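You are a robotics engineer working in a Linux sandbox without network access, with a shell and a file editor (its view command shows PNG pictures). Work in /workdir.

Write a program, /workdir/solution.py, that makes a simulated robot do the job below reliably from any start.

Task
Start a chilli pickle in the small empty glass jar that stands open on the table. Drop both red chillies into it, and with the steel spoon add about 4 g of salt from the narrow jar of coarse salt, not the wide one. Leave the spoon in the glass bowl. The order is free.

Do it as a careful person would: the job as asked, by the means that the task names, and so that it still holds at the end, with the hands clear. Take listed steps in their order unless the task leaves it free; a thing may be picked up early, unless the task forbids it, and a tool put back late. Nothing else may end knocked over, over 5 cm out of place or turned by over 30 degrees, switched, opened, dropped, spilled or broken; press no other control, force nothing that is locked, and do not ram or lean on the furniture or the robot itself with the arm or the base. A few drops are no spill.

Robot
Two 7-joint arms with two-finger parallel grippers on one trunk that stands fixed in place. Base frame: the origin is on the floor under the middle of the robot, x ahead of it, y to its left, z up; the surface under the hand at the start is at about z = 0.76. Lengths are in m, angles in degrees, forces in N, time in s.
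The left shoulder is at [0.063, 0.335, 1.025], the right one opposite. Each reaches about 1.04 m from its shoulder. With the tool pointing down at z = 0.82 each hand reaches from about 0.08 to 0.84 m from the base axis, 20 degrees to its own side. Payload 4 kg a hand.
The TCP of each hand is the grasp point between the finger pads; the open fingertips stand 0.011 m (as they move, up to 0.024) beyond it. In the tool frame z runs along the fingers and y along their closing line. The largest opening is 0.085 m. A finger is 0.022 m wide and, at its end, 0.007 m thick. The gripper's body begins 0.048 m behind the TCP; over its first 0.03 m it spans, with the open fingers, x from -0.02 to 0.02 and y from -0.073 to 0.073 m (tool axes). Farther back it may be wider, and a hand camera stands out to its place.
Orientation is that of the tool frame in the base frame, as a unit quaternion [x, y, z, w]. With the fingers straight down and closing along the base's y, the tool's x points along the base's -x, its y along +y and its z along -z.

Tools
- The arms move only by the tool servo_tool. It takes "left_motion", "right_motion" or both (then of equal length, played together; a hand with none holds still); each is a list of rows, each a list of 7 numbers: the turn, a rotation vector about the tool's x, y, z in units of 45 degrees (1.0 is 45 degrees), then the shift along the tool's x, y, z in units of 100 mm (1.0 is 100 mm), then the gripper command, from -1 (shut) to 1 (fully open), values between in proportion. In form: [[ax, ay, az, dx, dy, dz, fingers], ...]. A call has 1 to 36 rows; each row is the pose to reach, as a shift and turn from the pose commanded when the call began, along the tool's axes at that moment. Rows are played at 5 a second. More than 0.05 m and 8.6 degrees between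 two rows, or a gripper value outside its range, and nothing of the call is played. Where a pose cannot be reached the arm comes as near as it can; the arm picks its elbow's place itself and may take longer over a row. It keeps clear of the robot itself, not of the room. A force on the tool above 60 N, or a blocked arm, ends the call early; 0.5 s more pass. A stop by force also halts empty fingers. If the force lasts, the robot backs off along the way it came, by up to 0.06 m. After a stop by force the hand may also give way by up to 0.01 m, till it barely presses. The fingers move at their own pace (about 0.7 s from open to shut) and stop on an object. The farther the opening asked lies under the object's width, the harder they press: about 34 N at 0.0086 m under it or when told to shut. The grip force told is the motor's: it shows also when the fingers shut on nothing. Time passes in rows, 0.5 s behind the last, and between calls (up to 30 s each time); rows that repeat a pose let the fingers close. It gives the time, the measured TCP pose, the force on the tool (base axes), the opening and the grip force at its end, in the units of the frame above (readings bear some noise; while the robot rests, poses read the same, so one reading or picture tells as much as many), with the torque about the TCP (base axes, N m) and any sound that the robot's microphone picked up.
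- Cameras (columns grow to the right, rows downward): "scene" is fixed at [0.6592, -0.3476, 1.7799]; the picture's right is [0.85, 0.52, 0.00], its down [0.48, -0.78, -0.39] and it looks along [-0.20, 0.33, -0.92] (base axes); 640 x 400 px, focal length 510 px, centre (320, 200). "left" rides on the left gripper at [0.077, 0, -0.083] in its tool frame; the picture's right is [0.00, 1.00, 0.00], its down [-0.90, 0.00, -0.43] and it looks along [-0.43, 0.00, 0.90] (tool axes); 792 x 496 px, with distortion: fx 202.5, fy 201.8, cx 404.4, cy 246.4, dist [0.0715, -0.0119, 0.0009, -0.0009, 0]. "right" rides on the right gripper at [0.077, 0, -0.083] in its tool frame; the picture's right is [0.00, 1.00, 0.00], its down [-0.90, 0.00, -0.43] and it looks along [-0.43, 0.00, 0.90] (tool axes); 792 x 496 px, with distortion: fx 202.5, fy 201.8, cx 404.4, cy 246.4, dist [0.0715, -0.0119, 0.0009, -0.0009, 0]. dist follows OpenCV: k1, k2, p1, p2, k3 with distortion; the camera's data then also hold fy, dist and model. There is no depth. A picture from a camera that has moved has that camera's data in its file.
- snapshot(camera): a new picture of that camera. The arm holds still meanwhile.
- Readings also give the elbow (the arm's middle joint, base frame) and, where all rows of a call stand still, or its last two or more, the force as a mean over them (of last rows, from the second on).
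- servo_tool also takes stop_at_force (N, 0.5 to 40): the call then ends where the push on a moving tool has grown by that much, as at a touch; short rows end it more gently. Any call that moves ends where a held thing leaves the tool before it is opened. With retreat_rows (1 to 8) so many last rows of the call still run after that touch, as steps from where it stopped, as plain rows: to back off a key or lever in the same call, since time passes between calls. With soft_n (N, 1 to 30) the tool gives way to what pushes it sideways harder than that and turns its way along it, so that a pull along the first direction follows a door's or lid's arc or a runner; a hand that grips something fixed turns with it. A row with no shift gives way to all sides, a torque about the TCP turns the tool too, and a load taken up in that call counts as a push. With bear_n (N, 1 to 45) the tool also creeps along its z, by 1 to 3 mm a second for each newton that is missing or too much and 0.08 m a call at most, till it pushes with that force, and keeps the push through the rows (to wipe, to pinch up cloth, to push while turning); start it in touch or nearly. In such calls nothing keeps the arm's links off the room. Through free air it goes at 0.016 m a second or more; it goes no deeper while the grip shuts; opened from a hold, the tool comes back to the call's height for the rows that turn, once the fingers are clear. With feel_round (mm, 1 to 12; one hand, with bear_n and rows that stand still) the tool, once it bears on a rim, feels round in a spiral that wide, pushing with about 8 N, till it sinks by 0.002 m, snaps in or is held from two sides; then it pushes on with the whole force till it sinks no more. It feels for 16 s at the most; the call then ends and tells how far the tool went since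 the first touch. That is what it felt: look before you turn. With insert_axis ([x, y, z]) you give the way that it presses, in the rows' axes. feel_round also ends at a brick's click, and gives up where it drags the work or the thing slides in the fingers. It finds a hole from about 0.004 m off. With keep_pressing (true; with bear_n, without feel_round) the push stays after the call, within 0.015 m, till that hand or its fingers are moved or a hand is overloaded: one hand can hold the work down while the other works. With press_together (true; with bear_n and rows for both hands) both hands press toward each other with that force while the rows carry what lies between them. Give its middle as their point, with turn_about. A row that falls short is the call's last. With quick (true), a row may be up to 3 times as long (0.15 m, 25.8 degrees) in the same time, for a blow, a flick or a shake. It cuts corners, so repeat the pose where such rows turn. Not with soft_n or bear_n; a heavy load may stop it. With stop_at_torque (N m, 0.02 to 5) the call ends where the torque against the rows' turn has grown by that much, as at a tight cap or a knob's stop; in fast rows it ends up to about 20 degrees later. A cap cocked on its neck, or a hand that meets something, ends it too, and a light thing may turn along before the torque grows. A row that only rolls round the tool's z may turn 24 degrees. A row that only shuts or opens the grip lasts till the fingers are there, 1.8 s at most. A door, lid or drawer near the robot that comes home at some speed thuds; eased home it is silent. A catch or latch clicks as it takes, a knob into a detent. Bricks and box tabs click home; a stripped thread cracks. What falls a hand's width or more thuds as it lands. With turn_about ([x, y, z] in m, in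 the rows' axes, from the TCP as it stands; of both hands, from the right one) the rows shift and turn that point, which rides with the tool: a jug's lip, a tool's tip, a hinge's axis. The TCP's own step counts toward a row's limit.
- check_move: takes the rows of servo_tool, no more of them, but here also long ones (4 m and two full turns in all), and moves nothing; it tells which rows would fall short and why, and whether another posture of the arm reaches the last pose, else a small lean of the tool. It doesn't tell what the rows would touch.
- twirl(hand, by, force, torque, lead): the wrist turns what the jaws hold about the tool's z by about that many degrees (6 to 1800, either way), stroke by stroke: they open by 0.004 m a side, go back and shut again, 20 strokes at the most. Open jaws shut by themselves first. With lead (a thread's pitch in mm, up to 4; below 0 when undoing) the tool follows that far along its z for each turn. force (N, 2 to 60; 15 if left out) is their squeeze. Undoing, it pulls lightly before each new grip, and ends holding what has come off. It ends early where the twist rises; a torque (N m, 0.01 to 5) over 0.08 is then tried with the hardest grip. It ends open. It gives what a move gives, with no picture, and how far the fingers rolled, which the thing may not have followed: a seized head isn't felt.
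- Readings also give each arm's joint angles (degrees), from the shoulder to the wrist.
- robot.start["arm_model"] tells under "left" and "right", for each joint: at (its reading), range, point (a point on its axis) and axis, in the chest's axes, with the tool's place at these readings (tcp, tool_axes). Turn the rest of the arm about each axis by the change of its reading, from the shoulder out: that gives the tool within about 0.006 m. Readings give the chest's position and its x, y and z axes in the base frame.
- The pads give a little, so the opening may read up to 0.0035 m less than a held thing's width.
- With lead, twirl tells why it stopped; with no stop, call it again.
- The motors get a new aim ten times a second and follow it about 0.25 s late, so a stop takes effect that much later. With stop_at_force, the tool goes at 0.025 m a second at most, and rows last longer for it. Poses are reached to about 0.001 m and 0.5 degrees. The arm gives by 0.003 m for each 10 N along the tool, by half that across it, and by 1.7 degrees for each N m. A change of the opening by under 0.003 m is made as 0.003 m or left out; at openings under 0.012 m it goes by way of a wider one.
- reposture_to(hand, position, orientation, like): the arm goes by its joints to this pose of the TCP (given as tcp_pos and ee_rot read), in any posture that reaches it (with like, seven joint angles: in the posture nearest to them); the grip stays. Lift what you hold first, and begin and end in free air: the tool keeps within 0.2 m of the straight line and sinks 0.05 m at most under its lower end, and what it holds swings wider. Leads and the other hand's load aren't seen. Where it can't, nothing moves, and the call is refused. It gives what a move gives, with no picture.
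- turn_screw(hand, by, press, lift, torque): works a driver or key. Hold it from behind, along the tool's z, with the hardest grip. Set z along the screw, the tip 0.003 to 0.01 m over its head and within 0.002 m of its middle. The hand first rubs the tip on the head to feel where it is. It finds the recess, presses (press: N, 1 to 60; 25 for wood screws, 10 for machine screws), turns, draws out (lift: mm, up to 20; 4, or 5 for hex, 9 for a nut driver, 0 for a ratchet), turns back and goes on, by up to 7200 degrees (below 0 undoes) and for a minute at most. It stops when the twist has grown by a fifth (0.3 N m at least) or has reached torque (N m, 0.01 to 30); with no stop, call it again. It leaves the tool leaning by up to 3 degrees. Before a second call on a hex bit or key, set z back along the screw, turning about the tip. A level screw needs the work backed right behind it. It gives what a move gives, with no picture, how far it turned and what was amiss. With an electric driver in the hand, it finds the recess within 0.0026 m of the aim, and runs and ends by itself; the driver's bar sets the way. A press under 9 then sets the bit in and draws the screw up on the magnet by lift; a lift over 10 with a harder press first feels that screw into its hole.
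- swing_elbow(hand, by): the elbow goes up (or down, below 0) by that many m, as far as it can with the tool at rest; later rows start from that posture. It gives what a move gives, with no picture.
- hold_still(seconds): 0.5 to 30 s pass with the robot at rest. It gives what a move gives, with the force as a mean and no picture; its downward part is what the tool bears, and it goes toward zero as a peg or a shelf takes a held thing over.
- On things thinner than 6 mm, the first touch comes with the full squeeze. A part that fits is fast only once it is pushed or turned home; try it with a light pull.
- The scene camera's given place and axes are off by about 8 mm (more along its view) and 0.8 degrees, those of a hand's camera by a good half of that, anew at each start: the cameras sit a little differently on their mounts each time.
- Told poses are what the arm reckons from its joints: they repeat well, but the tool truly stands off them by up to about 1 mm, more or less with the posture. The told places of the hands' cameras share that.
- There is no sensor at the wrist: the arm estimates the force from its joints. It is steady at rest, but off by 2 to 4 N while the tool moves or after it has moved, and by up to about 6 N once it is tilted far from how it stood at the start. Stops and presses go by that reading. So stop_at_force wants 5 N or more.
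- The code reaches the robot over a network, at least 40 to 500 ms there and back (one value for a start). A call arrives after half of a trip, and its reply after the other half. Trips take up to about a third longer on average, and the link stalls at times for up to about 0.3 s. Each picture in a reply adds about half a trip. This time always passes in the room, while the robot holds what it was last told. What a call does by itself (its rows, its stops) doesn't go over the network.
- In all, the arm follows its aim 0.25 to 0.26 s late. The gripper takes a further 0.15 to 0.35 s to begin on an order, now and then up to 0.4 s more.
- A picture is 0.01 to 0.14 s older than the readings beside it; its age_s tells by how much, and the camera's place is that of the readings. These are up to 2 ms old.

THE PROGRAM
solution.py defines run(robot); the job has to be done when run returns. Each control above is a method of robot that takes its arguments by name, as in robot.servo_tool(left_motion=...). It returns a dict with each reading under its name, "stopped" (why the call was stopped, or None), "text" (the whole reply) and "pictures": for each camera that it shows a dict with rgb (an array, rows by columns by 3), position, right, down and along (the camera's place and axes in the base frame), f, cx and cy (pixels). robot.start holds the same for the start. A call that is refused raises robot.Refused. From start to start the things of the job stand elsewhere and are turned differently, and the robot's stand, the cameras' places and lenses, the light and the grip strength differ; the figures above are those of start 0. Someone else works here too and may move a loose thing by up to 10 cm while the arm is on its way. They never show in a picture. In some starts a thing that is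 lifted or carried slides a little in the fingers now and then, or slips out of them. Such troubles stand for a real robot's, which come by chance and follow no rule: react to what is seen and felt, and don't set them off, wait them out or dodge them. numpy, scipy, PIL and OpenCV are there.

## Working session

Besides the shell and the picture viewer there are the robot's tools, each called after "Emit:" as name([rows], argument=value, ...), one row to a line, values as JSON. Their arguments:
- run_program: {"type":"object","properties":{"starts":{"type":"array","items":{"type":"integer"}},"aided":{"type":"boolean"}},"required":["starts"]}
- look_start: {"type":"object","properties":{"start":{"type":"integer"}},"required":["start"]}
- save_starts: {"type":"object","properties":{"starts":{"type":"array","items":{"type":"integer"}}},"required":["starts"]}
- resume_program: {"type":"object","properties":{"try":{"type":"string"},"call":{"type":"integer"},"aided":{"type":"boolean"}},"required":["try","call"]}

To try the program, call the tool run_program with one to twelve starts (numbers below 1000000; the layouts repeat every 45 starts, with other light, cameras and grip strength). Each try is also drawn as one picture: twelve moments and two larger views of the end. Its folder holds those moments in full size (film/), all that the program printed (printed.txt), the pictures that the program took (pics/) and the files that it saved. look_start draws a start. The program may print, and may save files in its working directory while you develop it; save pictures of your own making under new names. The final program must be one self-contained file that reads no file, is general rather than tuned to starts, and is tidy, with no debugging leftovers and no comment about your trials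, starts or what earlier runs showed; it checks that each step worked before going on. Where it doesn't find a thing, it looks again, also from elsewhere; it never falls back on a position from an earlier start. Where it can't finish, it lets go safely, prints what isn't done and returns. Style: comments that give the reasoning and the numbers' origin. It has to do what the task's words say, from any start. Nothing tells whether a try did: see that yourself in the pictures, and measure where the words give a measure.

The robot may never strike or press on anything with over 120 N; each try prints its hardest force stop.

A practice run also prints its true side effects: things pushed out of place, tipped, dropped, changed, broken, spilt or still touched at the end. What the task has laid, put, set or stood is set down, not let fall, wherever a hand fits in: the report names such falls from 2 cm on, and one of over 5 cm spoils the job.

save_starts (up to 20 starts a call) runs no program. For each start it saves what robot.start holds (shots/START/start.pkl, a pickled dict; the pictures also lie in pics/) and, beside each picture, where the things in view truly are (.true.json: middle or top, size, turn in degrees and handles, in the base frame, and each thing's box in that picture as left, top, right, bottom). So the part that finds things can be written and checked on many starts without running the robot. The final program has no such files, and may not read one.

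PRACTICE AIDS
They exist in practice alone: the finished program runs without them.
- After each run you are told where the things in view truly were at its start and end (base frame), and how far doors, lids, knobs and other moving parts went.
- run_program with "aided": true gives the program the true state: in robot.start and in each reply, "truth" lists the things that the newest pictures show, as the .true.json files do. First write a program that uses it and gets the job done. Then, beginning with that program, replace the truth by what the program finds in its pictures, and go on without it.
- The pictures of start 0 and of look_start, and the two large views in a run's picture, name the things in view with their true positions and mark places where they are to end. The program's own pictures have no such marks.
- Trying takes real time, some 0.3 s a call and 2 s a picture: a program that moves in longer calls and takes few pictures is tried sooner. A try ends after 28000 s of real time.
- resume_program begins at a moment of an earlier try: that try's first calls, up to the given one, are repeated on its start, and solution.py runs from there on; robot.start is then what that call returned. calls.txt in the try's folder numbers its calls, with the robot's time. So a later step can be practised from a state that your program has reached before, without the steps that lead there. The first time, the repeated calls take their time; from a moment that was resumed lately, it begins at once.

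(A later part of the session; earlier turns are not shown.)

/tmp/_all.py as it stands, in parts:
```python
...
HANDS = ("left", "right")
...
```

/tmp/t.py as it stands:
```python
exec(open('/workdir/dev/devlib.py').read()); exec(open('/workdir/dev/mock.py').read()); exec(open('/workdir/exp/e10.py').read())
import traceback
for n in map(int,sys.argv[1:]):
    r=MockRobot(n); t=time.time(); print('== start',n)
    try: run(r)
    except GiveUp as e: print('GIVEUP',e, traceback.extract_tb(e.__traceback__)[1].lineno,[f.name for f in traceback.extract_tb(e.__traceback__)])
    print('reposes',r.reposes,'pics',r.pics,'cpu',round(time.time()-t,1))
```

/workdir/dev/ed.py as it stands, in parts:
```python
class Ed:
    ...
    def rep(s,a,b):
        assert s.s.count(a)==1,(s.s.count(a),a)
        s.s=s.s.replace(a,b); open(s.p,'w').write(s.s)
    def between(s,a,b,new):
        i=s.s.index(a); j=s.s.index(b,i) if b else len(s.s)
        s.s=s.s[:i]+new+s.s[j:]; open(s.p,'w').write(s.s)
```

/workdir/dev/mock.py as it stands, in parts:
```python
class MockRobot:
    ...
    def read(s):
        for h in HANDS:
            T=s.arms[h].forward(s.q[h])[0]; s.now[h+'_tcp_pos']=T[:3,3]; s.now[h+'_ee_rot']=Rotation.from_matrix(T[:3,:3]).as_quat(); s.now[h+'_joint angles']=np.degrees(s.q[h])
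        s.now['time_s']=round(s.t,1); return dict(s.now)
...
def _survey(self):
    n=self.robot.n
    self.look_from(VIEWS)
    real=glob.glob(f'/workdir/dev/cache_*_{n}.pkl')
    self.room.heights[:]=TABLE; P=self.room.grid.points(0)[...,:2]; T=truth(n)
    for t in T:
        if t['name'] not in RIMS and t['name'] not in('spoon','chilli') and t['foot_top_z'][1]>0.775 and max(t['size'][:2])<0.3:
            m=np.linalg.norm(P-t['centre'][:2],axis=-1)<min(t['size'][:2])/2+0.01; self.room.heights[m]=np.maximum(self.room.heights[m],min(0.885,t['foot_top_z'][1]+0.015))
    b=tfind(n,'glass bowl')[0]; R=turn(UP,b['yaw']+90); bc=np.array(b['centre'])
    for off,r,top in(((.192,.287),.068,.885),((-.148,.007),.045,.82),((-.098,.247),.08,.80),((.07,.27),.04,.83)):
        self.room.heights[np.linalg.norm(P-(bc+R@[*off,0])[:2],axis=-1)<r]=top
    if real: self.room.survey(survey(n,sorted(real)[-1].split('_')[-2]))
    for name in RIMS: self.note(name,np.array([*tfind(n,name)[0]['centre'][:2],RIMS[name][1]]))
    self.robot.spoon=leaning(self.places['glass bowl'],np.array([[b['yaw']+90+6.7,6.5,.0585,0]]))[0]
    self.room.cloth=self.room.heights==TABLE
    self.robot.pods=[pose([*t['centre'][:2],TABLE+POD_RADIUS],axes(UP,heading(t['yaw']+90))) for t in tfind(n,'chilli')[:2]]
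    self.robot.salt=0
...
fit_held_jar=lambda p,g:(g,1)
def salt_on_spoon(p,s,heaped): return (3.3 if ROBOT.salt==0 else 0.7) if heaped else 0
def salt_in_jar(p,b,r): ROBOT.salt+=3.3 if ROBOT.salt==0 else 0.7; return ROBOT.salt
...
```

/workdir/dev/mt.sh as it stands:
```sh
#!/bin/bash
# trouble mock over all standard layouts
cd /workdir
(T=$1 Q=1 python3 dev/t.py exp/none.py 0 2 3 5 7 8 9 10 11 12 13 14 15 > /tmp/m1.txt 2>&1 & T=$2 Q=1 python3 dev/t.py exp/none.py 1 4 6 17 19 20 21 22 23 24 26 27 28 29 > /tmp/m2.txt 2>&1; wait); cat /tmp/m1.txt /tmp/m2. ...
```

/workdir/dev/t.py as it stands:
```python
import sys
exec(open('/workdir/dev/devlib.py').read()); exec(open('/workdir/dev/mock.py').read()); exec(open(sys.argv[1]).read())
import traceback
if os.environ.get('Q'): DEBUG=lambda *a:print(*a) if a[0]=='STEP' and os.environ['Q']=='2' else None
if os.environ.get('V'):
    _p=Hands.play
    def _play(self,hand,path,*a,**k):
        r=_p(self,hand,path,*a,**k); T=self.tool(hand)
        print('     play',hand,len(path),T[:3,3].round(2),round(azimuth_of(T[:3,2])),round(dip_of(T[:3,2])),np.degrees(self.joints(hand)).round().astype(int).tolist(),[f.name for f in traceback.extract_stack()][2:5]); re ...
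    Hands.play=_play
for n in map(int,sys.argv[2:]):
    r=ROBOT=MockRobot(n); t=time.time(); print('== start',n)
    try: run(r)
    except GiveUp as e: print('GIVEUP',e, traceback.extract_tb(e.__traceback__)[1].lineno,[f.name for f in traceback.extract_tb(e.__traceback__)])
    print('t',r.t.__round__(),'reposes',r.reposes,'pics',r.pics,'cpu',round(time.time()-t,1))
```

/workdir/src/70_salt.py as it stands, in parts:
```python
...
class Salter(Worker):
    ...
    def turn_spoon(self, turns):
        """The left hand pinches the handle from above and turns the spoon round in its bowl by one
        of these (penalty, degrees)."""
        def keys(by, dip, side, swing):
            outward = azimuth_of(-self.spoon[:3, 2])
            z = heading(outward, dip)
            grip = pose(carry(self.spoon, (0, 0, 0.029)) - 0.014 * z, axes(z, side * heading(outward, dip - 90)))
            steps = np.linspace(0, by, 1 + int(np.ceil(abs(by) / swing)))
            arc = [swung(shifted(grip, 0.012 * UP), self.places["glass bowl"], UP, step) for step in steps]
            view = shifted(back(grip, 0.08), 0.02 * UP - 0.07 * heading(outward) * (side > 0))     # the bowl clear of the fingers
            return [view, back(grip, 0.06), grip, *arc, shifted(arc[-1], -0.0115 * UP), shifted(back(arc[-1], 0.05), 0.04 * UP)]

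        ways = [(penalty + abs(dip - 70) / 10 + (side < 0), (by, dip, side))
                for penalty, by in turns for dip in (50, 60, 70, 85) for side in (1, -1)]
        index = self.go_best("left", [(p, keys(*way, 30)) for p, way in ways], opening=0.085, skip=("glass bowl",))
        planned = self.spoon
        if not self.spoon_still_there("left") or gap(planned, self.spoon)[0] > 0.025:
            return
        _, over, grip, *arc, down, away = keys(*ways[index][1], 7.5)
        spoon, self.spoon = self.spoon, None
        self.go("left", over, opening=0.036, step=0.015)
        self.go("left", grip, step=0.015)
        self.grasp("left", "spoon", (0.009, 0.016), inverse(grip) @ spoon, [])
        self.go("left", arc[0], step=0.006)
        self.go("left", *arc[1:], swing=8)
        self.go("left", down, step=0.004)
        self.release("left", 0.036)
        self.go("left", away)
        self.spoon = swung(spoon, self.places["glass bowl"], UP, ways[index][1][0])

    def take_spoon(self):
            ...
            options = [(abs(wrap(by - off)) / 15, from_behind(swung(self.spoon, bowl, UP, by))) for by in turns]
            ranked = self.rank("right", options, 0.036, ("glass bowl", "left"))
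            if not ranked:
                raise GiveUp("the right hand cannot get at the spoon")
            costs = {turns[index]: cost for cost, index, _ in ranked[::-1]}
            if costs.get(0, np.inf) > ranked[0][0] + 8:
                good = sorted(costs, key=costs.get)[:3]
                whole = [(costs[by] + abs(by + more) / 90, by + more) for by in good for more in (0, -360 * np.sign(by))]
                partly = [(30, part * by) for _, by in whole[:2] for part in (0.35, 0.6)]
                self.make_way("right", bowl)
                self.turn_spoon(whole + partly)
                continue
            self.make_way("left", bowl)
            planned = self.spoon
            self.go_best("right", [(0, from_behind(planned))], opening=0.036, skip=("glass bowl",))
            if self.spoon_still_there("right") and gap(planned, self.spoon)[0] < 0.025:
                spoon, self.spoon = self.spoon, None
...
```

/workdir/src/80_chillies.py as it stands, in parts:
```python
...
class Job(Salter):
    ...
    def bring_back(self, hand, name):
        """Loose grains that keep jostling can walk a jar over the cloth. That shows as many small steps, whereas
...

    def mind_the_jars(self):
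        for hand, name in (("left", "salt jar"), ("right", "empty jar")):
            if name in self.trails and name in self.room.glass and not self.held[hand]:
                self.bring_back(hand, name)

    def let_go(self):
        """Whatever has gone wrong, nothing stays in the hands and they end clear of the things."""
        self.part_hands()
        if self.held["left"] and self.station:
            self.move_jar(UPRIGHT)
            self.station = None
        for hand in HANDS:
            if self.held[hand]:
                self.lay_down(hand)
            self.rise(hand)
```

```bash
cd /workdir && V=1 python3 dev/t.py exp/none.py 18 2>&1 | cut -c1-200 > /tmp/v18.txt; grep -n -E "Trying|MISHAP|BARRED|STEP|SALT" /tmp/v18.txt | head -20; sed -n 1,60p /tmp/v18.txt
```

```text
6:STEP look over the table 16.6
81:MISHAP the spoon could not be taken 137.9 None [array([0.809, 0.086, 0.943]), array([ 0.68 , -0.171,  1.02 ])]
82:Trying again: the spoon could not be taken.
116:   BARRED right the right hand has no clear way to the place None
117:   BARRED right the right hand has no clear way to the place None
131:   SALT load 3.30 spooned 3.30 total 3.30 231.9
1191:MISHAP only about 3.3 g are in the jar 2088.2 None [array([0.701, 0.092, 1.011]), array([ 0.63 , -0.1  ,  1.032])]
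1192:Trying again: only about 3.3 g are in the jar.
2439:MISHAP only about 3.3 g are in the jar 4270.2 None [array([0.701, 0.092, 1.011]), array([ 0.63 , -0.1  ,  1.032])]
2441:STEP add the salt 4270.2
2455:STEP put the salt jar back 4296.6
2465:STEP leave the spoon in the glass bowl 4319.0
2503:STEP drop both red chillies in 4378.7
2506:   BARRED right the right hand has no clear way to the place None
2508:   BARRED right the right hand has no clear way to the place None
2509:MISHAP the right hand has no clear way to the place 4385.3 None [array([0.52, 0.33, 1.05]), array([0.943, 0.102, 0.98 ])]
2510:Trying again: the right hand has no clear way to the place.
2513:   BARRED right the right hand has no clear way to the place None
2515:   BARRED right the right hand has no clear way to the place None
2516:MISHAP the right hand has no clear way to the place 4391.5 None [array([0.52, 0.33, 1.05]), array([0.943, 0.102, 0.98 ])]
== start 18
     play left 24 [0.48 0.27 1.04] -8 56 [-23, -3, -29, 121, -5, 28, 5] ['insist', 'look_around', '_survey']
     play right 21 [ 0.46 -0.22  1.04] 15 56 [9, -5, -6, 123, -1, 28, 1] ['insist', 'look_around', '_survey']
     play right 6 [ 0.68 -0.17  1.02] 20 42 [5, 23, -8, 104, -29, 7, 36] ['insist', 'look_around', '_survey']
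     play left 8 [0.78 0.25 1.02] -12 42 [-5, 33, -14, 87, 5, 13, 4] ['insist', 'look_around', '_survey']
STEP look over the table 16.6
     play left 11 [0.76 0.11 0.93] 58 60 [32, 69, 21, 17, 11, 91, -83] ['insist', 'add_salt', 'take_spoon']
     play left 6 [0.8  0.18 0.89] 58 60 [26, 72, 20, 18, 10, 85, -79] ['insist', 'add_salt', 'take_spoon']
     play left 5 [0.81 0.21 0.84] 58 60 [24, 75, 20, 20, 10, 79, -79] ['insist', 'add_salt', 'take_spoon']
     play left 1 [0.81 0.21 0.84] 58 60 [24, 75, 20, 20, 10, 79, -79] ['insist', 'add_salt', 'take_spoon']
   grasp left spoon 0.0125 0.1 [0.0, 0.0, 0.0] 25.6
     play left 3 [0.81 0.21 0.85] 58 60 [24, 74, 20, 19, 10, 81, -78] ['insist', 'add_salt', 'take_spoon']
     play left 11 [0.84 0.11 0.85] -18 60 [11, 61, -12, 51, 13, 39, -3] ['insist', 'add_salt', 'take_spoon']
     play left 3 [0.84 0.11 0.84] -18 60 [11, 62, -12, 51, 13, 38, -4] ['insist', 'add_salt', 'take_spoon']
     play left 1 [0.84 0.11 0.84] -18 60 [11, 62, -12, 51, 13, 38, -4] ['insist', 'add_salt', 'take_spoon']
     play left 3 [0.82 0.11 0.94] -18 60 [10, 52, -13, 53, 12, 45, -3] ['insist', 'add_salt', 'take_spoon']
     play left 2 [0.74 0.14 0.93] -18 60 [7, 41, -13, 78, 13, 32, -6] ['insist', 'add_salt', 'take_spoon']
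     play left 6 [0.81 0.12 0.89] -19 60 [10, 54, -12, 58, 13, 39, -4] ['insist', 'add_salt', 'take_spoon']
     play left 5 [0.84 0.11 0.84] -19 60 [11, 62, -12, 51, 13, 38, -4] ['insist', 'add_salt', 'take_spoon']
     play left 1 [0.84 0.11 0.84] -19 60 [11, 62, -12, 51, 13, 38, -4] ['insist', 'add_salt', 'take_spoon']
   grasp left spoon 0.0125 0.1 [0.0, 0.0, 0.0] 41.1
     play left 3 [0.84 0.11 0.85] -19 60 [11, 61, -12, 51, 13, 39, -3] ['insist', 'add_salt', 'take_spoon']
     play left 7 [0.79 0.06 0.85] -68 60 [0, 69, -39, 40, 13, 59, 53] ['insist', 'add_salt', 'take_spoon']
     play left 3 [0.79 0.06 0.84] -68 60 [0, 70, -39, 40, 13, 58, 53] ['insist', 'add_salt', 'take_spoon']
     play left 1 [0.79 0.06 0.84] -68 60 [0, 70, -39, 40, 13, 58, 53] ['insist', 'add_salt', 'take_spoon']
     play left 3 [0.78 0.08 0.94] -68 60 [-2, 63, -40, 38, 12, 67, 52] ['insist', 'add_salt', 'take_spoon']
     play left 2 [0.75 0.16 0.93] -68 60 [-13, 58, -43, 54, 10, 61, 57] ['insist', 'add_salt', 'take_spoon']
   elbow left [-0.013 -0.095  0.034] [  2.  52.  -0.  55. -30.  64.  77.] (np.float64(0.00037593275119807097), np.float64(0.05749012265280792)) 53.3
     play left 6 [0.78 0.09 0.89] -68 60 [9, 60, 1, 44, -30, 63, 71] ['insist', 'add_salt', 'take_spoon']
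     play left 5 [0.79 0.06 0.84] -68 60 [11, 65, 1, 41, -30, 60, 70] ['insist', 'add_salt', 'take_spoon']
     play left 1 [0.79 0.06 0.84] -68 60 [11, 65, 1, 41, -30, 60, 70] ['insist', 'add_salt', 'take_spoon']
   grasp left spoon 0.0125 0.1 [0.0, 0.0, 0.0] 58.8
     play left 3 [0.79 0.06 0.85] -68 60 [11, 65, 1, 41, -30, 61, 70] ['insist', 'add_salt', 'take_spoon']
     play left 13 [0.84 0.17 0.85] 25 60 [33, 69, 48, 43, -28, 55, -34] ['insist', 'add_salt', 'take_spoon']
     play left 3 [0.84 0.17 0.84] 25 60 [33, 69, 48, 44, -28, 54, -34] ['insist', 'add_salt', 'take_spoon']
     play left 1 [0.84 0.17 0.84] 25 60 [33, 69, 48, 44, -28, 54, -34] ['insist', 'add_salt', 'take_spoon']
     play left 3 [0.82 0.16 0.94] 25 60 [36, 62, 50, 43, -26, 62, -33] ['insist', 'add_salt', 'take_spoon']
     play left 2 [0.76 0.13 0.94] 25 70 [37, 58, 47, 46, -27, 70, -33] ['insist', 'add_salt', 'take_spoon']
   elbow left [0.027 0.089 0.029] [ 22.  54.  -0.  45.  16.  68. -52.] (np.float64(0.00035628441152243923), np.float64(0.05749012261477028)) 72.2
     play left 6 [0.83 0.16 0.9 ] 25 70 [18, 68, -1, 21, 14, 76, -44] ['insist', 'add_salt', 'take_spoon']
     play left 5 [0.84 0.17 0.84] 25 70 [16, 74, -1, 17, 14, 74, -44] ['insist', 'add_salt', 'take_spoon']
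     play left 1 [0.84 0.17 0.84] 25 70 [16, 74, -1, 17, 14, 74, -44] ['insist', 'add_salt', 'take_spoon']
   grasp left spoon 0.0125 0.1 [0.0, 0.0, 0.0] 77.7
     play left 3 [0.84 0.17 0.85] 25 70 [16, 74, -1, 15, 14, 76, -43] ['insist', 'add_salt', 'take_spoon']
     play left 9 [0.83 0.08 0.85] -40 70 [12, 71, -19, 24, 10, 68, 23] ['insist', 'add_salt', 'take_spoon']
     play left 3 [0.83 0.08 0.84] -40 70 [11, 71, -19, 25, 10, 66, 23] ['insist', 'add_salt', 'take_spoon']
     play left 1 [0.83 0.08 0.84] -40 70 [11, 71, -19, 25, 10, 66, 23] ['insist', 'add_salt', 'take_spoon']
     play left 3 [0.81 0.09 0.94] -40 70 [11, 66, -19, 20, 10, 77, 23] ['insist', 'add_salt', 'take_spoon']
     play left 3 [0.74 0.15 0.93] -40 60 [-5, 45, -26, 73, 5, 39, 28] ['insist', 'add_salt', 'take_spoon']
     play left 6 [0.8  0.1  0.89] -40 60 [3, 56, -22, 55, 7, 43, 25] ['insist', 'add_salt', 'take_spoon']
     play left 5 [0.82 0.08 0.84] -40 60 [6, 64, -21, 49, 7, 42, 25] ['insist', 'add_salt', 'take_spoon']
     play left 1 [0.82 0.08 0.84] -40 60 [6, 64, -21, 49, 7, 42, 25] ['insist', 'add_salt', 'take_spoon']
   grasp left spoon 0.0125 0.1 [0.0, 0.0, 0.0] 93.0
     play left 3 [0.82 0.08 0.85] -40 60 [6, 63, -21, 48, 7, 44, 25] ['insist', 'add_salt', 'take_spoon']
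     play left 6 [0.77 0.06 0.85] -82 60 [2, 72, -38, 31, 8, 70, 69] ['insist', 'add_salt', 'take_spoon']
     play left 3 [0.77 0.06 0.84] -82 60 [2, 73, -38, 32, 8, 68, 69] ['insist', 'add_salt', 'take_spoon']
     play left 1 [0.77 0.06 0.84] -82 60 [2, 73, -38, 32, 8, 68, 69] ['insist', 'add_salt', 'take_spoon']
     play left 3 [0.77 0.08 0.94] -82 60 [1, 67, -38, 26, 7, 80, 68] ['insist', 'add_salt', 'take_spoon']
     play left 2 [0.76 0.16 0.93] -82 60 [-9, 64, -40, 36, 7, 77, 73] ['insist', 'add_salt', 'take_spoon']
   elbow left [-0.008 -0.066  0.025] [  1.  60.  -0.  37. -30.  80.  86.] (np.float64(0.00037488497664370143), np.float64(0.05749012261477028)) 105.0
```

```bash
cd /workdir && sed -n 100,215p /tmp/v18.txt | cut -c1-160
```

```text
     play right 2 [0.77 0.03 0.96] 94 23 [4, 81, -24, 12, -43, 85, 1] ['insist', 'add_salt', 'show_spoon']
     play right 7 [ 0.6  -0.12  1.02] 75 5 [-36, 56, -43, 101, -73, 54, 55] ['insist', 'add_salt', 'show_spoon']
   elbow right [0.029 0.173 0.05 ] [ -6.  47.   6. 102. -94.  87.  59.] (np.float64(0.001067922449210883), np.float64(0.11800270241083267)) 174.2
     play left 8 [0.6  0.04 1.07] -10 45 [26, 19, -16, 98, 51, 33, -65] ['insist', 'add_salt', 'show_spoon']
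     play right 4 [ 0.57 -0.28  1.05] 58 15 [-18, 32, 17, 113, -86, 86, 53] ['insist', 'add_salt', 'rest']
     play left 16 [0.92 0.45 0.92] 21 26 [17, 63, 40, 71, 19, -7, -57] ['insist', 'add_salt', 'take_salt_jar']
   elbow left [-0.006  0.12   0.034] [ -2.  58.  -1.  70. -58. -20.  48.] (np.float64(0.0005500884291893483), np.float64(0.05749012033251173)) 185.9
     play left 4 [0.96 0.46 0.86] 21 26 [-3, 67, 0, 60, -58, -19, 48] ['insist', 'add_salt', 'take_salt_jar']
     play left 6 [1.   0.48 0.81] 21 26 [-3, 79, 6, 41, -81, -13, 68] ['insist', 'add_salt', 'take_salt_jar']
     play left 1 [1.   0.48 0.81] 21 26 [-3, 79, 6, 41, -81, -13, 69] ['insist', 'add_salt', 'take_salt_jar']
   grasp left salt jar 0.07400000000000001 0.1 [0.0, 0.0, 0.0] 191.6
     play left 14 [0.94 0.46 0.95] 21 26 [4, 57, 15, 65, -77, -9, 58] ['insist', 'add_salt', 'take_salt_jar']
   camera in jar frame [-0.0463  0.      0.0351]
   stations [0.4 0.4 0.4 0.4 0.5 0.5] [0.68 0.03 1.03] -22
     play left 24 [0.75 0.21 1.01] 1 51 [8, 32, -9, 82, 29, 31, 63] ['insist', 'add_salt', 'go_to_station']
   camera in jar frame [-0.0463  0.      0.0351]
   BARRED right the right hand has no clear way to the place None
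   BARRED right the right hand has no clear way to the place None
   camera in jar frame [-0.0463  0.      0.0351]
     play right 5 [ 0.63 -0.1   1.03] 68 5 [-3, 44, 6, 104, -102, 82, 58] ['insist', 'add_salt', 'bring_spoon']
     play left 6 [0.71 0.12 1.  ] 1 51 [24, 32, -2, 84, 34, 33, 48] ['insist', 'add_salt', 'bring_spoon']
     play right 1 [ 0.63 -0.1   1.03] 68 5 [-3, 44, 6, 104, -102, 82, 58] ['insist', 'add_salt', 'bring_spoon']
     play left 2 [0.7  0.09 1.01] 1 51 [27, 32, -2, 82, 34, 36, 46] ['insist', 'add_salt', 'bring_spoon']
   LOAD False 0 211.0
     play right 22 [ 0.63 -0.1   1.03] 68 5 [-4, 44, 5, 104, -101, 81, 58] ['insist', 'add_salt', 'fill_spoon']
   LOAD True 3.3 216.7
   scooped 0.072 heap 0.0654
     play left 8 [0.75 0.21 1.01] 1 51 [9, 32, -8, 82, 29, 31, 63] ['insist', 'add_salt', 'part_hands']
     play right 15 [0.91 0.09 1.01] 41 -16 [18, 79, -6, 47, -151, 54, 72] ['insist', 'add_salt', 'empty_spoon']
     play right 5 [0.91 0.09 1.01] 41 5 [18, 67, -4, 54, -136, 32, 57] ['insist', 'add_salt', 'empty_spoon']
     play right 24 [0.92 0.06 1.  ] 41 36 [22, 69, 23, 22, -52, 45, 20] ['insist', 'add_salt', 'empty_spoon']
   SALT load 3.30 spooned 3.30 total 3.30 231.9
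   camera in jar frame [-0.0463  0.      0.0351]
     play right 10 [ 0.63 -0.1   1.03] 68 5 [-17, 46, -16, 104, -95, 68, 60] ['insist', 'add_salt', 'bring_spoon']
     play left 6 [0.71 0.12 1.  ] 1 51 [24, 32, -2, 84, 34, 33, 48] ['insist', 'add_salt', 'bring_spoon']
     play right 1 [ 0.63 -0.1   1.03] 68 5 [-17, 46, -16, 104, -95, 68, 60] ['insist', 'add_salt', 'bring_spoon']
     play left 2 [0.7  0.09 1.01] 1 51 [27, 32, -1, 82, 34, 35, 46] ['insist', 'add_salt', 'bring_spoon']
   LOAD False 0 240.1
     play right 21 [ 0.63 -0.1   1.03] 68 5 [-19, 46, -17, 104, -95, 67, 60] ['insist', 'add_salt', 'fill_spoon']
   LOAD True 3.3 245.6
   scooped 0.0667 heap 0.0601
     play right 22 [ 0.63 -0.1   1.03] 68 5 [-19, 46, -17, 104, -95, 67, 60] ['insist', 'add_salt', 'fill_spoon']
   LOAD False 0 251.3
   shed 50.21818181818182
     play right 21 [ 0.63 -0.1   1.03] 68 5 [-20, 46, -19, 104, -94, 66, 60] ['insist', 'add_salt', 'fill_spoon']
   LOAD True 3.3 256.8
   scooped 0.0613 heap 0.0547
     play right 22 [ 0.63 -0.1   1.03] 68 5 [-20, 46, -19, 104, -94, 66, 60] ['insist', 'add_salt', 'fill_spoon']
   LOAD False 0 262.5
   shed 50.21818181818182
     play right 21 [ 0.63 -0.1   1.03] 68 5 [-21, 47, -21, 104, -93, 65, 60] ['insist', 'add_salt', 'fill_spoon']
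   LOAD True 3.3 268.0
   scooped 0.061 heap 0.0544
     play right 22 [ 0.63 -0.1   1.03] 68 5 [-21, 47, -21, 104, -93, 65, 60] ['insist', 'add_salt', 'fill_spoon']
   LOAD False 0 273.7
   shed 50.21818181818182
     play right 21 [ 0.63 -0.1   1.03] 68 5 [-22, 47, -23, 104, -93, 63, 60] ['insist', 'add_salt', 'fill_spoon']
   LOAD True 3.3 279.2
   scooped 0.061 heap 0.0544
     play right 22 [ 0.63 -0.1   1.03] 68 5 [-22, 47, -23, 104, -93, 63, 60] ['insist', 'add_salt', 'fill_spoon']
   LOAD False 0 284.9
   shed 50.21818181818182
     play left 8 [0.75 0.21 1.01] 1 51 [9, 32, -8, 82, 28, 31, 63] ['insist', 'add_salt', 'part_hands']
   camera in jar frame [-0.0463  0.      0.0351]
     play right 1 [ 0.63 -0.1   1.03] 68 5 [-22, 47, -23, 104, -93, 63, 60] ['insist', 'add_salt', 'bring_spoon']
     play left 6 [0.71 0.12 1.  ] 1 51 [24, 32, -2, 84, 33, 33, 48] ['insist', 'add_salt', 'bring_spoon']
     play right 1 [ 0.63 -0.1   1.03] 68 5 [-22, 47, -23, 104, -93, 63, 60] ['insist', 'add_salt', 'bring_spoon']
     play left 2 [0.7  0.09 1.01] 1 51 [28, 32, -1, 82, 34, 35, 46] ['insist', 'add_salt', 'bring_spoon']
   LOAD False 0 294.2
     play right 21 [ 0.63 -0.1   1.03] 68 5 [-23, 48, -25, 103, -92, 62, 61] ['insist', 'add_salt', 'fill_spoon']
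   LOAD True 3.3 299.7
   scooped 0.061 heap 0.0544
     play right 22 [ 0.63 -0.1   1.03] 68 5 [-23, 48, -25, 103, -92, 62, 61] ['insist', 'add_salt', 'fill_spoon']
   LOAD False 0 305.4
   shed 50.21818181818182
     play right 21 [ 0.63 -0.1   1.03] 68 5 [-25, 48, -27, 103, -91, 60, 61] ['insist', 'add_salt', 'fill_spoon']
   LOAD True 3.3 310.9
   scooped 0.061 heap 0.0544
     play right 22 [ 0.63 -0.1   1.03] 68 5 [-25, 48, -27, 103, -91, 60, 61] ['insist', 'add_salt', 'fill_spoon']
   LOAD False 0 316.6
   shed 50.21818181818182
     play right 21 [ 0.63 -0.1   1.03] 68 5 [-26, 49, -30, 103, -90, 59, 61] ['insist', 'add_salt', 'fill_spoon']
   LOAD True 3.3 322.1
   scooped 0.061 heap 0.0544
     play right 22 [ 0.63 -0.1   1.03] 68 5 [-26, 49, -30, 103, -90, 59, 61] ['insist', 'add_salt', 'fill_spoon']
   LOAD False 0 327.8
   shed 50.21818181818182
     play right 21 [ 0.63 -0.1   1.03] 68 5 [-28, 50, -32, 103, -89, 57, 61] ['insist', 'add_salt', 'fill_spoon']
   LOAD True 3.3 333.3
   scooped 0.061 heap 0.0544
     play right 22 [ 0.63 -0.1   1.03] 68 5 [-28, 49, -32, 103, -89, 57, 61] ['insist', 'add_salt', 'fill_spoon']
   LOAD False 0 339.0
   shed 50.21818181818182
     play left 8 [0.75 0.21 1.01] 1 51 [9, 32, -8, 82, 28, 31, 63] ['insist', 'add_salt', 'part_hands']
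   camera in jar frame [-0.0463  0.      0.0351]
     play right 1 [ 0.63 -0.1   1.03] 68 5 [-28, 49, -32, 103, -89, 57, 61] ['insist', 'add_salt', 'bring_spoon']
   elbow right [0.013 0.126 0.026] [  -4.   44.    4.  104. -101.   80.   58.] (np.float64(0.0011239755434675743), np.float64(0.1180027023737693)) 346.4
     play left 6 [0.71 0.12 1.  ] 1 51 [24, 32, -2, 84, 33, 33, 48] ['insist', 'add_salt', 'bring_spoon']
     play right 1 [ 0.63 -0.1   1.03] 68 5 [-4, 44, 4, 104, -101, 80, 58] ['insist', 'add_salt', 'bring_spoon']
     play left 2 [0.7  0.09 1.01] 1 51 [28, 32, -1, 82, 34, 35, 46] ['insist', 'add_salt', 'bring_spoon']
   LOAD False 0 351.3
     play right 21 [ 0.63 -0.1   1.03] 68 5 [-5, 44, 3, 104, -101, 80, 58] ['insist', 'add_salt', 'fill_spoon']
   LOAD True 3.3 356.8
   scooped 0.061 heap 0.0544
     play right 22 [ 0.63 -0.1   1.03] 68 5 [-5, 44, 3, 104, -101, 80, 58] ['insist', 'add_salt', 'fill_spoon']
   LOAD False 0 362.5
   shed 50.21818181818182
     play right 21 [ 0.63 -0.1   1.03] 68 5 [-6, 44, 2, 104, -101, 79, 58] ['insist', 'add_salt', 'fill_spoon']
   LOAD True 3.3 368.0
   scooped 0.061 heap 0.0544
     play right 22 [ 0.63 -0.1   1.03] 68 5 [-6, 44, 2, 104, -101, 79, 58] ['insist', 'add_salt', 'fill_spoon']
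   LOAD False 0 373.7
   shed 50.21818181818182
     play right 21 [ 0.63 -0.1   1.03] 68 5 [-6, 44, 1, 104, -100, 79, 59] ['insist', 'add_salt', 'fill_spoon']
   LOAD True 3.3 379.2
   scooped 0.061 heap 0.0544
```

```bash
cd /workdir && cat > /tmp/e.py <<'E'
exec(open('/workdir/dev/ed.py').read())
e=Ed('dev/mock.py')
e.rep("def salt_on_spoon(p,s,heaped): return (3.3 if ROBOT.salt==0 else 0.7) if heaped else 0","def salt_on_spoon(p,s,heaped): return (3.3 if ROBOT.job.salt==0 else 0.7) if heaped else 0")
e.rep("    n=self.robot.n\n","    n=self.robot.n; ROBOT.job=self\n")
e=Ed('src/70_salt.py')
e.rep("for dip in (50, 60, 70, 85) for side in (1, -1)]","for dip in (50, 60, 70, 85, 105) for side in (1, -1)]")
e.rep("partly = [(30, part * by) for _, by in whole[:2] for part in (0.35, 0.6)]","partly = [(30 + abs(by) * (1 - part) / 10, part * by) for _, by in whole[:2] for part in (0.35, 0.6)]")
e=Ed('src/80_chillies.py')
e.between("    def mind_the_jars(self):","    def let_go(",'''    def mind_the_jars(self):
        free = [hand for hand in HANDS if not self.held[hand]]
        for name in ("salt jar", "empty jar"):
            if name in self.trails and name in self.room.glass and free:
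                self.bring_back(min(free, key=lambda hand: np.linalg.norm(self.arms[hand].shoulder - self.places[name])), name)

''')
E
python3 /tmp/e.py; V=1 python3 dev/t.py exp/none.py 18 2>&1 | cut -c1-170 > /tmp/v18.txt; grep -v "^     play" /tmp/v18.txt; grep take_spoon /tmp/v18.txt
```

```text
== start 18
STEP look over the table 16.6
   grasp left spoon 0.0125 0.1 [0.0, 0.0, 0.0] 25.6
   elbow left [-0.012 -0.091  0.034] [  2.  54.  -0.  50. -30.  69.  81.] (np.float64(0.00037636861262600827), np.float64(0.0574901226274495)) 40.0
   grasp left spoon 0.0125 0.1 [0.0, 0.0, 0.0] 45.5
   elbow left [0.046 0.121 0.043] [ 26.  47.   0.  64.  29.  51. -63.] (np.float64(0.0003617136803140643), np.float64(0.05749012261477028)) 58.9
   grasp left spoon 0.0125 0.1 [0.0, 0.0, 0.0] 64.4
   grasp right spoon 0.0024000000000000002 0.0 [0.0, 0.0, 0.0] 87.6
   elbow right [0.027 0.159 0.041] [ -6.  47.   6. 102. -94.  87.  59.] (np.float64(0.001067922449211313), np.float64(0.11800270239847824)) 96.1
   elbow left [-0.006  0.124  0.037] [ -2.  58.  -1.  70. -58. -20.  48.] (np.float64(0.0005500884291905235), np.float64(0.057490120357870156)) 107.8
   grasp left salt jar 0.07400000000000001 0.1 [0.0, 0.0, 0.0] 113.5
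   camera in jar frame [-0.0463  0.      0.0351]
   stations [0.4 0.4 0.4 0.4 0.5 0.5] [0.68 0.03 1.03] -22
   camera in jar frame [-0.0463  0.      0.0351]
   BARRED right the right hand has no clear way to the place None
   BARRED right the right hand has no clear way to the place None
   camera in jar frame [-0.0463  0.      0.0351]
   LOAD False 0 132.9
   LOAD True 3.3 138.6
   scooped 0.072 heap 0.0654
   SALT load 3.30 spooned 3.30 total 3.30 153.8
   camera in jar frame [-0.0463  0.      0.0351]
   LOAD False 0 162.0
   LOAD True 0.7 167.5
   scooped 0.0667 heap 0.0653
   SALT load 0.70 spooned 4.00 total 4.00 182.7
STEP add the salt 182.7
   set down True None [-0.06254888 -0.02372982 -0.00174629] [0.0, 0.0, 0.0]
STEP put the salt jar back 207.8
   elbow left [0.073 0.131 0.034] [ 38.  18.  -0.  98.  42.  29. -58.] (np.float64(0.0003157212490465344), np.float64(0.05749012258941185)) 216.4
STEP leave the spoon in the glass bowl 229.8
   pinch plans [(np.float64(31.4), 'left'), (np.float64(14.9), 'right')]
   pod [ 0.618  -0.205   0.7645] [array([ 0.618 , -0.205 ,  0.7645])] (0.0, (1, 0, 0)) []
   grasp right chilli 0.009 0.0 [0.0, 0.0, 0.0] 241.2
   elbow right [-0.021  0.056  0.018] [ 20.  69.  -2.  46.  31. -11. -27.] (np.float64(0.0018729415971748225), np.float64(0.11881435585264487)) 251.3
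   dropped 0 300 []
   pinch plans [(np.float64(25.3), 'right')]
   pod [ 0.835  -0.459   0.7645] [array([ 0.835 , -0.459 ,  0.7645])] (7.5, (-1, 15, 0)) []
   grasp right chilli 0.009 0.0 [0.0, 0.0, 0.0] 270.7
   dropped 0 600 []
STEP drop both red chillies in 286.7
   trail salt jar [1.] 0.001 []
   trail empty jar [] 0.0 []
STEP leave the jars where they stood 292.9
STEP clear the hands 292.9
In the jar: about 4.0 g of salt and 2 red chillies.
t 293 reposes 0 pics 41 cpu 8.1
     play left 11 [0.76 0.11 0.93] 58 60 [32, 69, 21, 17, 11, 91, -83] ['insist', 'add_salt', 'take_spoon']
     play left 6 [0.8  0.18 0.89] 58 60 [26, 72, 20, 18, 10, 85, -79] ['insist', 'add_salt', 'take_spoon']
     play left 5 [0.81 0.21 0.84] 58 60 [24, 75, 20, 20, 10, 79, -79] ['insist', 'add_salt', 'take_spoon']
     play left 1 [0.81 0.21 0.84] 58 60 [24, 75, 20, 20, 10, 79, -79] ['insist', 'add_salt', 'take_spoon']
     play left 3 [0.81 0.21 0.85] 58 60 [24, 74, 20, 19, 10, 81, -78] ['insist', 'add_salt', 'take_spoon']
     play left 18 [0.78 0.06 0.85] -73 60 [0, 70, -40, 38, 13, 62, 58] ['insist', 'add_salt', 'take_spoon']
     play left 3 [0.78 0.06 0.84] -73 60 [0, 71, -40, 38, 13, 61, 58] ['insist', 'add_salt', 'take_spoon']
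     play left 1 [0.78 0.06 0.84] -73 60 [0, 71, -40, 38, 13, 61, 58] ['insist', 'add_salt', 'take_spoon']
     play left 3 [0.77 0.08 0.94] -73 60 [-1, 65, -41, 35, 12, 71, 57] ['insist', 'add_salt', 'take_spoon']
     play left 2 [0.75 0.16 0.93] -73 60 [-13, 60, -44, 49, 11, 66, 62] ['insist', 'add_salt', 'take_spoon']
     play left 6 [0.77 0.09 0.89] -73 60 [8, 61, 1, 41, -30, 67, 75] ['insist', 'add_salt', 'take_spoon']
     play left 5 [0.78 0.06 0.84] -73 60 [11, 66, 1, 39, -31, 63, 74] ['insist', 'add_salt', 'take_spoon']
     play left 1 [0.78 0.06 0.84] -73 60 [11, 66, 1, 39, -31, 63, 74] ['insist', 'add_salt', 'take_spoon']
     play left 3 [0.78 0.06 0.85] -73 60 [11, 66, 1, 38, -31, 65, 74] ['insist', 'add_salt', 'take_spoon']
     play left 13 [0.84 0.16 0.85] 22 60 [33, 68, 47, 44, -29, 53, -30] ['insist', 'add_salt', 'take_spoon']
     play left 3 [0.84 0.16 0.84] 22 60 [33, 69, 47, 45, -29, 52, -30] ['insist', 'add_salt', 'take_spoon']
     play left 1 [0.84 0.16 0.84] 22 60 [33, 69, 47, 45, -29, 52, -30] ['insist', 'add_salt', 'take_spoon']
     play left 3 [0.82 0.15 0.94] 22 60 [36, 61, 49, 45, -27, 60, -30] ['insist', 'add_salt', 'take_spoon']
     play left 2 [0.74 0.12 0.93] 22 60 [49, 54, 51, 66, -25, 51, -30] ['insist', 'add_salt', 'take_spoon']
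     play left 6 [0.82 0.15 0.89] 22 60 [20, 58, -2, 49, 27, 54, -55] ['insist', 'add_salt', 'take_spoon']
     play left 5 [0.84 0.16 0.84] 22 60 [19, 65, -2, 44, 27, 52, -54] ['insist', 'add_salt', 'take_spoon']
     play left 1 [0.84 0.16 0.84] 22 60 [19, 65, -2, 44, 27, 52, -54] ['insist', 'add_salt', 'take_spoon']
     play left 3 [0.84 0.16 0.85] 22 60 [19, 64, -2, 43, 27, 53, -53] ['insist', 'add_salt', 'take_spoon']
     play left 15 [0.76 0.06 0.85] -88 60 [0, 76, -54, 28, 24, 75, 70] ['insist', 'add_salt', 'take_spoon']
     play left 3 [0.76 0.06 0.84] -88 60 [0, 77, -54, 29, 24, 74, 70] ['insist', 'add_salt', 'take_spoon']
     play left 1 [0.76 0.06 0.84] -88 60 [0, 77, -54, 29, 24, 74, 70] ['insist', 'add_salt', 'take_spoon']
     play left 3 [0.76 0.08 0.94] -88 60 [1, 72, -55, 20, 23, 86, 70] ['insist', 'add_salt', 'take_spoon']
     play left 1 [0.76 0.08 0.96] -88 60 [3, 71, -55, 13, 23, 91, 71] ['insist', 'add_salt', 'take_spoon']
     play left 14 [0.52 0.33 1.05] 0 50 [-38, -1, -37, 121, -3, 20, 3] ['insist', 'add_salt', 'take_spoon']
     play right 13 [ 0.76 -0.03  0.88] 92 23 [-5, 82, -31, 26, -38, 78, 102] ['insist', 'add_salt', 'take_spoon']
     play right 15 [0.76 0.04 0.84] 92 23 [3, 87, -23, 23, -47, 74, 13] ['insist', 'add_salt', 'take_spoon']
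     play right 1 [0.76 0.04 0.84] 92 23 [3, 87, -23, 23, -47, 74, 13] ['insist', 'add_salt', 'take_spoon']
     play right 5 [0.76 0.03 0.93] 92 23 [2, 78, -23, 25, -46, 77, 8] ['insist', 'add_salt', 'take_spoon']
```

```bash
cd /workdir && sed -i 's|30 + abs(by) \* (1 - part) / 10|30 + abs(by) * (1 - part) / 4|' src/70_salt.py && V=1 python3 dev/t.py exp/none.py 18 2>&1 | cut -c1-170 > /tmp/v18.txt; grep -c "grasp left spoon" /tmp/v18.txt; tail -2 /tmp/v18.txt; dev/mt.sh 1 2; dev/build.sh exp/none.py
```

```text
3
In the jar: about 4.0 g of salt and 2 red chillies.
t 293 reposes 0 pics 41 cpu 8.1
== start 0
  MOVED empty jar [ 0.045 -0.06   0.   ] ['insist', 'add_chillies', 'drop_chilli', 'come_to']
t 309 reposes 0 pics 55 cpu 11.5
== start 2
  MOVED glass bowl [-0.025 -0.028  0.   ] ['insist', 'add_salt', 'take_spoon', 'spoon_still_there']
  MOVED empty jar [ 0.004 -0.048  0.   ] ['insist', 'add_salt', 'empty_spoon', 'come_to']
t 465 reposes 0 pics 79 cpu 19.7
== start 3
  MOVED salt jar [0.015 0.062 0.   ] ['insist', 'add_salt', 'take_salt_jar', 'come_to']
  MOVED empty jar [ 0.064 -0.011  0.   ] ['insist', 'add_chillies', 'drop_chilli', 'chilli_went_in']
t 283 reposes 0 pics 52 cpu 12.1
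== start 5
  MOVED glass bowl [ 0.051 -0.     0.   ] ['add_salt', 'take_spoon', 'turn_spoon', 'spoon_still_there']
  MOVED glass bowl [-0.02  -0.038  0.   ] ['insist', 'add_salt', 'lay_spoon_down', 'come_to']
  MOVED salt jar [0.015 0.039 0.   ] ['insist', 'add_salt', 'take_salt_jar', 'come_to']
  MOVED empty jar [-0.024  0.029  0.   ] ['insist', 'add_salt', 'empty_spoon', 'come_to']
  MOVED salt jar [ 0.036 -0.008  0.   ] ['mind_the_jars', 'bring_back', 'look_at', 'come_to']
t 507 reposes 0 pics 90 cpu 25.9
== start 7
  MOVED salt jar [-0.064 -0.024  0.   ] ['run', 'insist', 'return_salt_jar', 'put_salt_jar_back']
  MOVED empty jar [-0.053 -0.021  0.   ] ['insist', 'add_chillies', 'drop_chilli', 'chilli_went_in']
  MOVED empty jar [0.008 0.033 0.   ] ['mind_the_jars', 'bring_back', 'look_at', 'come_to']
  MOVED empty jar [0.072 0.022 0.   ] ['mind_the_jars', 'bring_back', 'look_at', 'come_to']
  MOVED empty jar [-0.005  0.035  0.   ] ['mind_the_jars', 'bring_back', 'look_at', 'come_to']
Trying again: the empty jar does not stay where it is set.
Trying again: the empty jar does not stay where it is set.
Not done: leave the jars where they stood (the empty jar does not stay where it is set).
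t 376 reposes 0 pics 83 cpu 16.6
== start 8
t 309 reposes 1 pics 50 cpu 11.7
== start 9
t 271 reposes 0 pics 44 cpu 11.0
== start 10
  MOVED empty jar [-0.008 -0.041  0.   ] ['insist', 'add_salt', 'empty_spoon', 'come_to']
  MOVED salt jar [ 0.01  -0.049  0.   ] ['mind_the_jars', 'bring_back', 'look_at', 'come_to']
  MOVED salt jar [-0.016  0.039  0.   ] ['mind_the_jars', 'bring_back', 'look_at', 'come_to']
t 312 reposes 1 pics 58 cpu 11.6
== start 11
t 292 reposes 0 pics 46 cpu 10.7
== start 12
t 314 reposes 0 pics 51 cpu 11.7
== start 13
  MOVED glass bowl [0.007 0.029 0.   ] ['insist', 'return_spoon', 'lay_spoon_down', 'spoon_still_there']
t 290 reposes 0 pics 48 cpu 11.6
== start 14
t 273 reposes 0 pics 44 cpu 9.7
== start 15
  MOVED glass bowl [0.031 0.009 0.   ] ['insist', 'return_spoon', 'lay_spoon_down', 'come_to']
  MOVED salt jar [0.023 0.027 0.   ] ['mind_the_jars', 'bring_back', 'look_at', 'come_to']
t 270 reposes 0 pics 49 cpu 9.9
== start 1
  MOVED glass bowl [-0.027 -0.041  0.   ] ['take_spoon', 'look_for_spoon', 'look_at', 'come_to']
t 297 reposes 0 pics 50 cpu 11.6
== start 4
  MOVED empty jar [0.051 0.003 0.   ] ['insist', 'add_chillies', 'drop_chilli', 'chilli_went_in']
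  MOVED empty jar [-0.093  0.033  0.   ] ['insist', 'add_chillies', 'drop_chilli', 'come_to']
  MOVED empty jar [0.067 0.003 0.   ] ['insist', 'add_chillies', 'drop_chilli', 'come_to']
Trying again: the empty jar does not stay where it is set.
  MOVED salt jar [-0.041 -0.017  0.   ] ['mind_the_jars', 'bring_back', 'look_at', 'come_to']
  MOVED empty jar [-0.041  0.012  0.   ] ['mind_the_jars', 'bring_back', 'look_at', 'come_to']
Trying again: the empty jar does not stay where it is set.
  MOVED salt jar [-0.074 -0.065  0.   ] ['mind_the_jars', 'bring_back', 'look_at', 'come_to']
Not done: leave the jars where they stood (the empty jar does not stay where it is set).
t 423 reposes 2 pics 87 cpu 19.7
== start 6
  MOVED empty jar [ 0.086 -0.02   0.   ] ['insist', 'add_chillies', 'drop_chilli', 'chilli_went_in']
  MOVED salt jar [-0.012 -0.084  0.   ] ['mind_the_jars', 'bring_back', 'look_at', 'come_to']
t 397 reposes 0 pics 70 cpu 16.0
== start 17
  MOVED glass bowl [0.079 0.022 0.   ] ['take_spoon', 'look_for_spoon', 'look_at', 'come_to']
t 340 reposes 1 pics 53 cpu 12.8
== start 19
  MOVED empty jar [-0.003  0.066  0.   ] ['insist', 'add_chillies', 'drop_chilli', 'come_to']
t 256 reposes 0 pics 45 cpu 10.3
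== start 20
  MOVED glass bowl [-0.008 -0.051  0.   ] ['insist', 'add_salt', 'take_spoon', 'spoon_still_there']
t 310 reposes 0 pics 51 cpu 12.9
== start 21
t 289 reposes 0 pics 46 cpu 11.4
== start 22
  MOVED glass bowl [0.044 0.004 0.   ] ['insist', 'add_salt', 'take_spoon', 'spoon_still_there']
  MOVED empty jar [-0.001 -0.053  0.   ] ['insist', 'add_salt', 'empty_spoon', 'come_to']
  MOVED empty jar [-0.018 -0.028  0.   ] ['insist', 'add_salt', 'empty_spoon', 'come_to']
  MOVED empty jar [0.043 0.078 0.   ] ['insist', 'add_chillies', 'drop_chilli', 'chilli_went_in']
Trying again: the empty jar does not stay where it is set.
  MOVED salt jar [0.074 0.012 0.   ] ['mind_the_jars', 'bring_back', 'look_at', 'come_to']
Trying again: the empty jar does not stay where it is set.
  MOVED empty jar [-0.016 -0.058  0.   ] ['mind_the_jars', 'bring_back', 'look_at', 'come_to']
Not done: leave the jars where they stood (the empty jar does not stay where it is set).
t 394 reposes 0 pics 89 cpu 15.1
== start 23
  MOVED salt jar [ 0.024 -0.02   0.   ] ['insist', 'add_salt', 'return_salt_jar', 'put_salt_jar_back']
t 308 reposes 0 pics 52 cpu 11.0
== start 24
t 406 reposes 0 pics 60 cpu 15.8
== start 26
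  MOVED glass bowl [-0.044 -0.088  0.   ] ['add_salt', 'take_spoon', 'turn_spoon', 'spoon_still_there']
t 270 reposes 1 pics 47 cpu 10.0
== start 27
t 250 reposes 0 pics 42 cpu 8.7
== start 28
t 321 reposes 2 pics 47 cpu 10.3
== start 29
  MOVED salt jar [ 0.026 -0.025  0.   ] ['insist', 'add_salt', 'take_salt_jar', 'come_to']
t 265 reposes 0 pics 47 cpu 9.4
2030 solution.py
```

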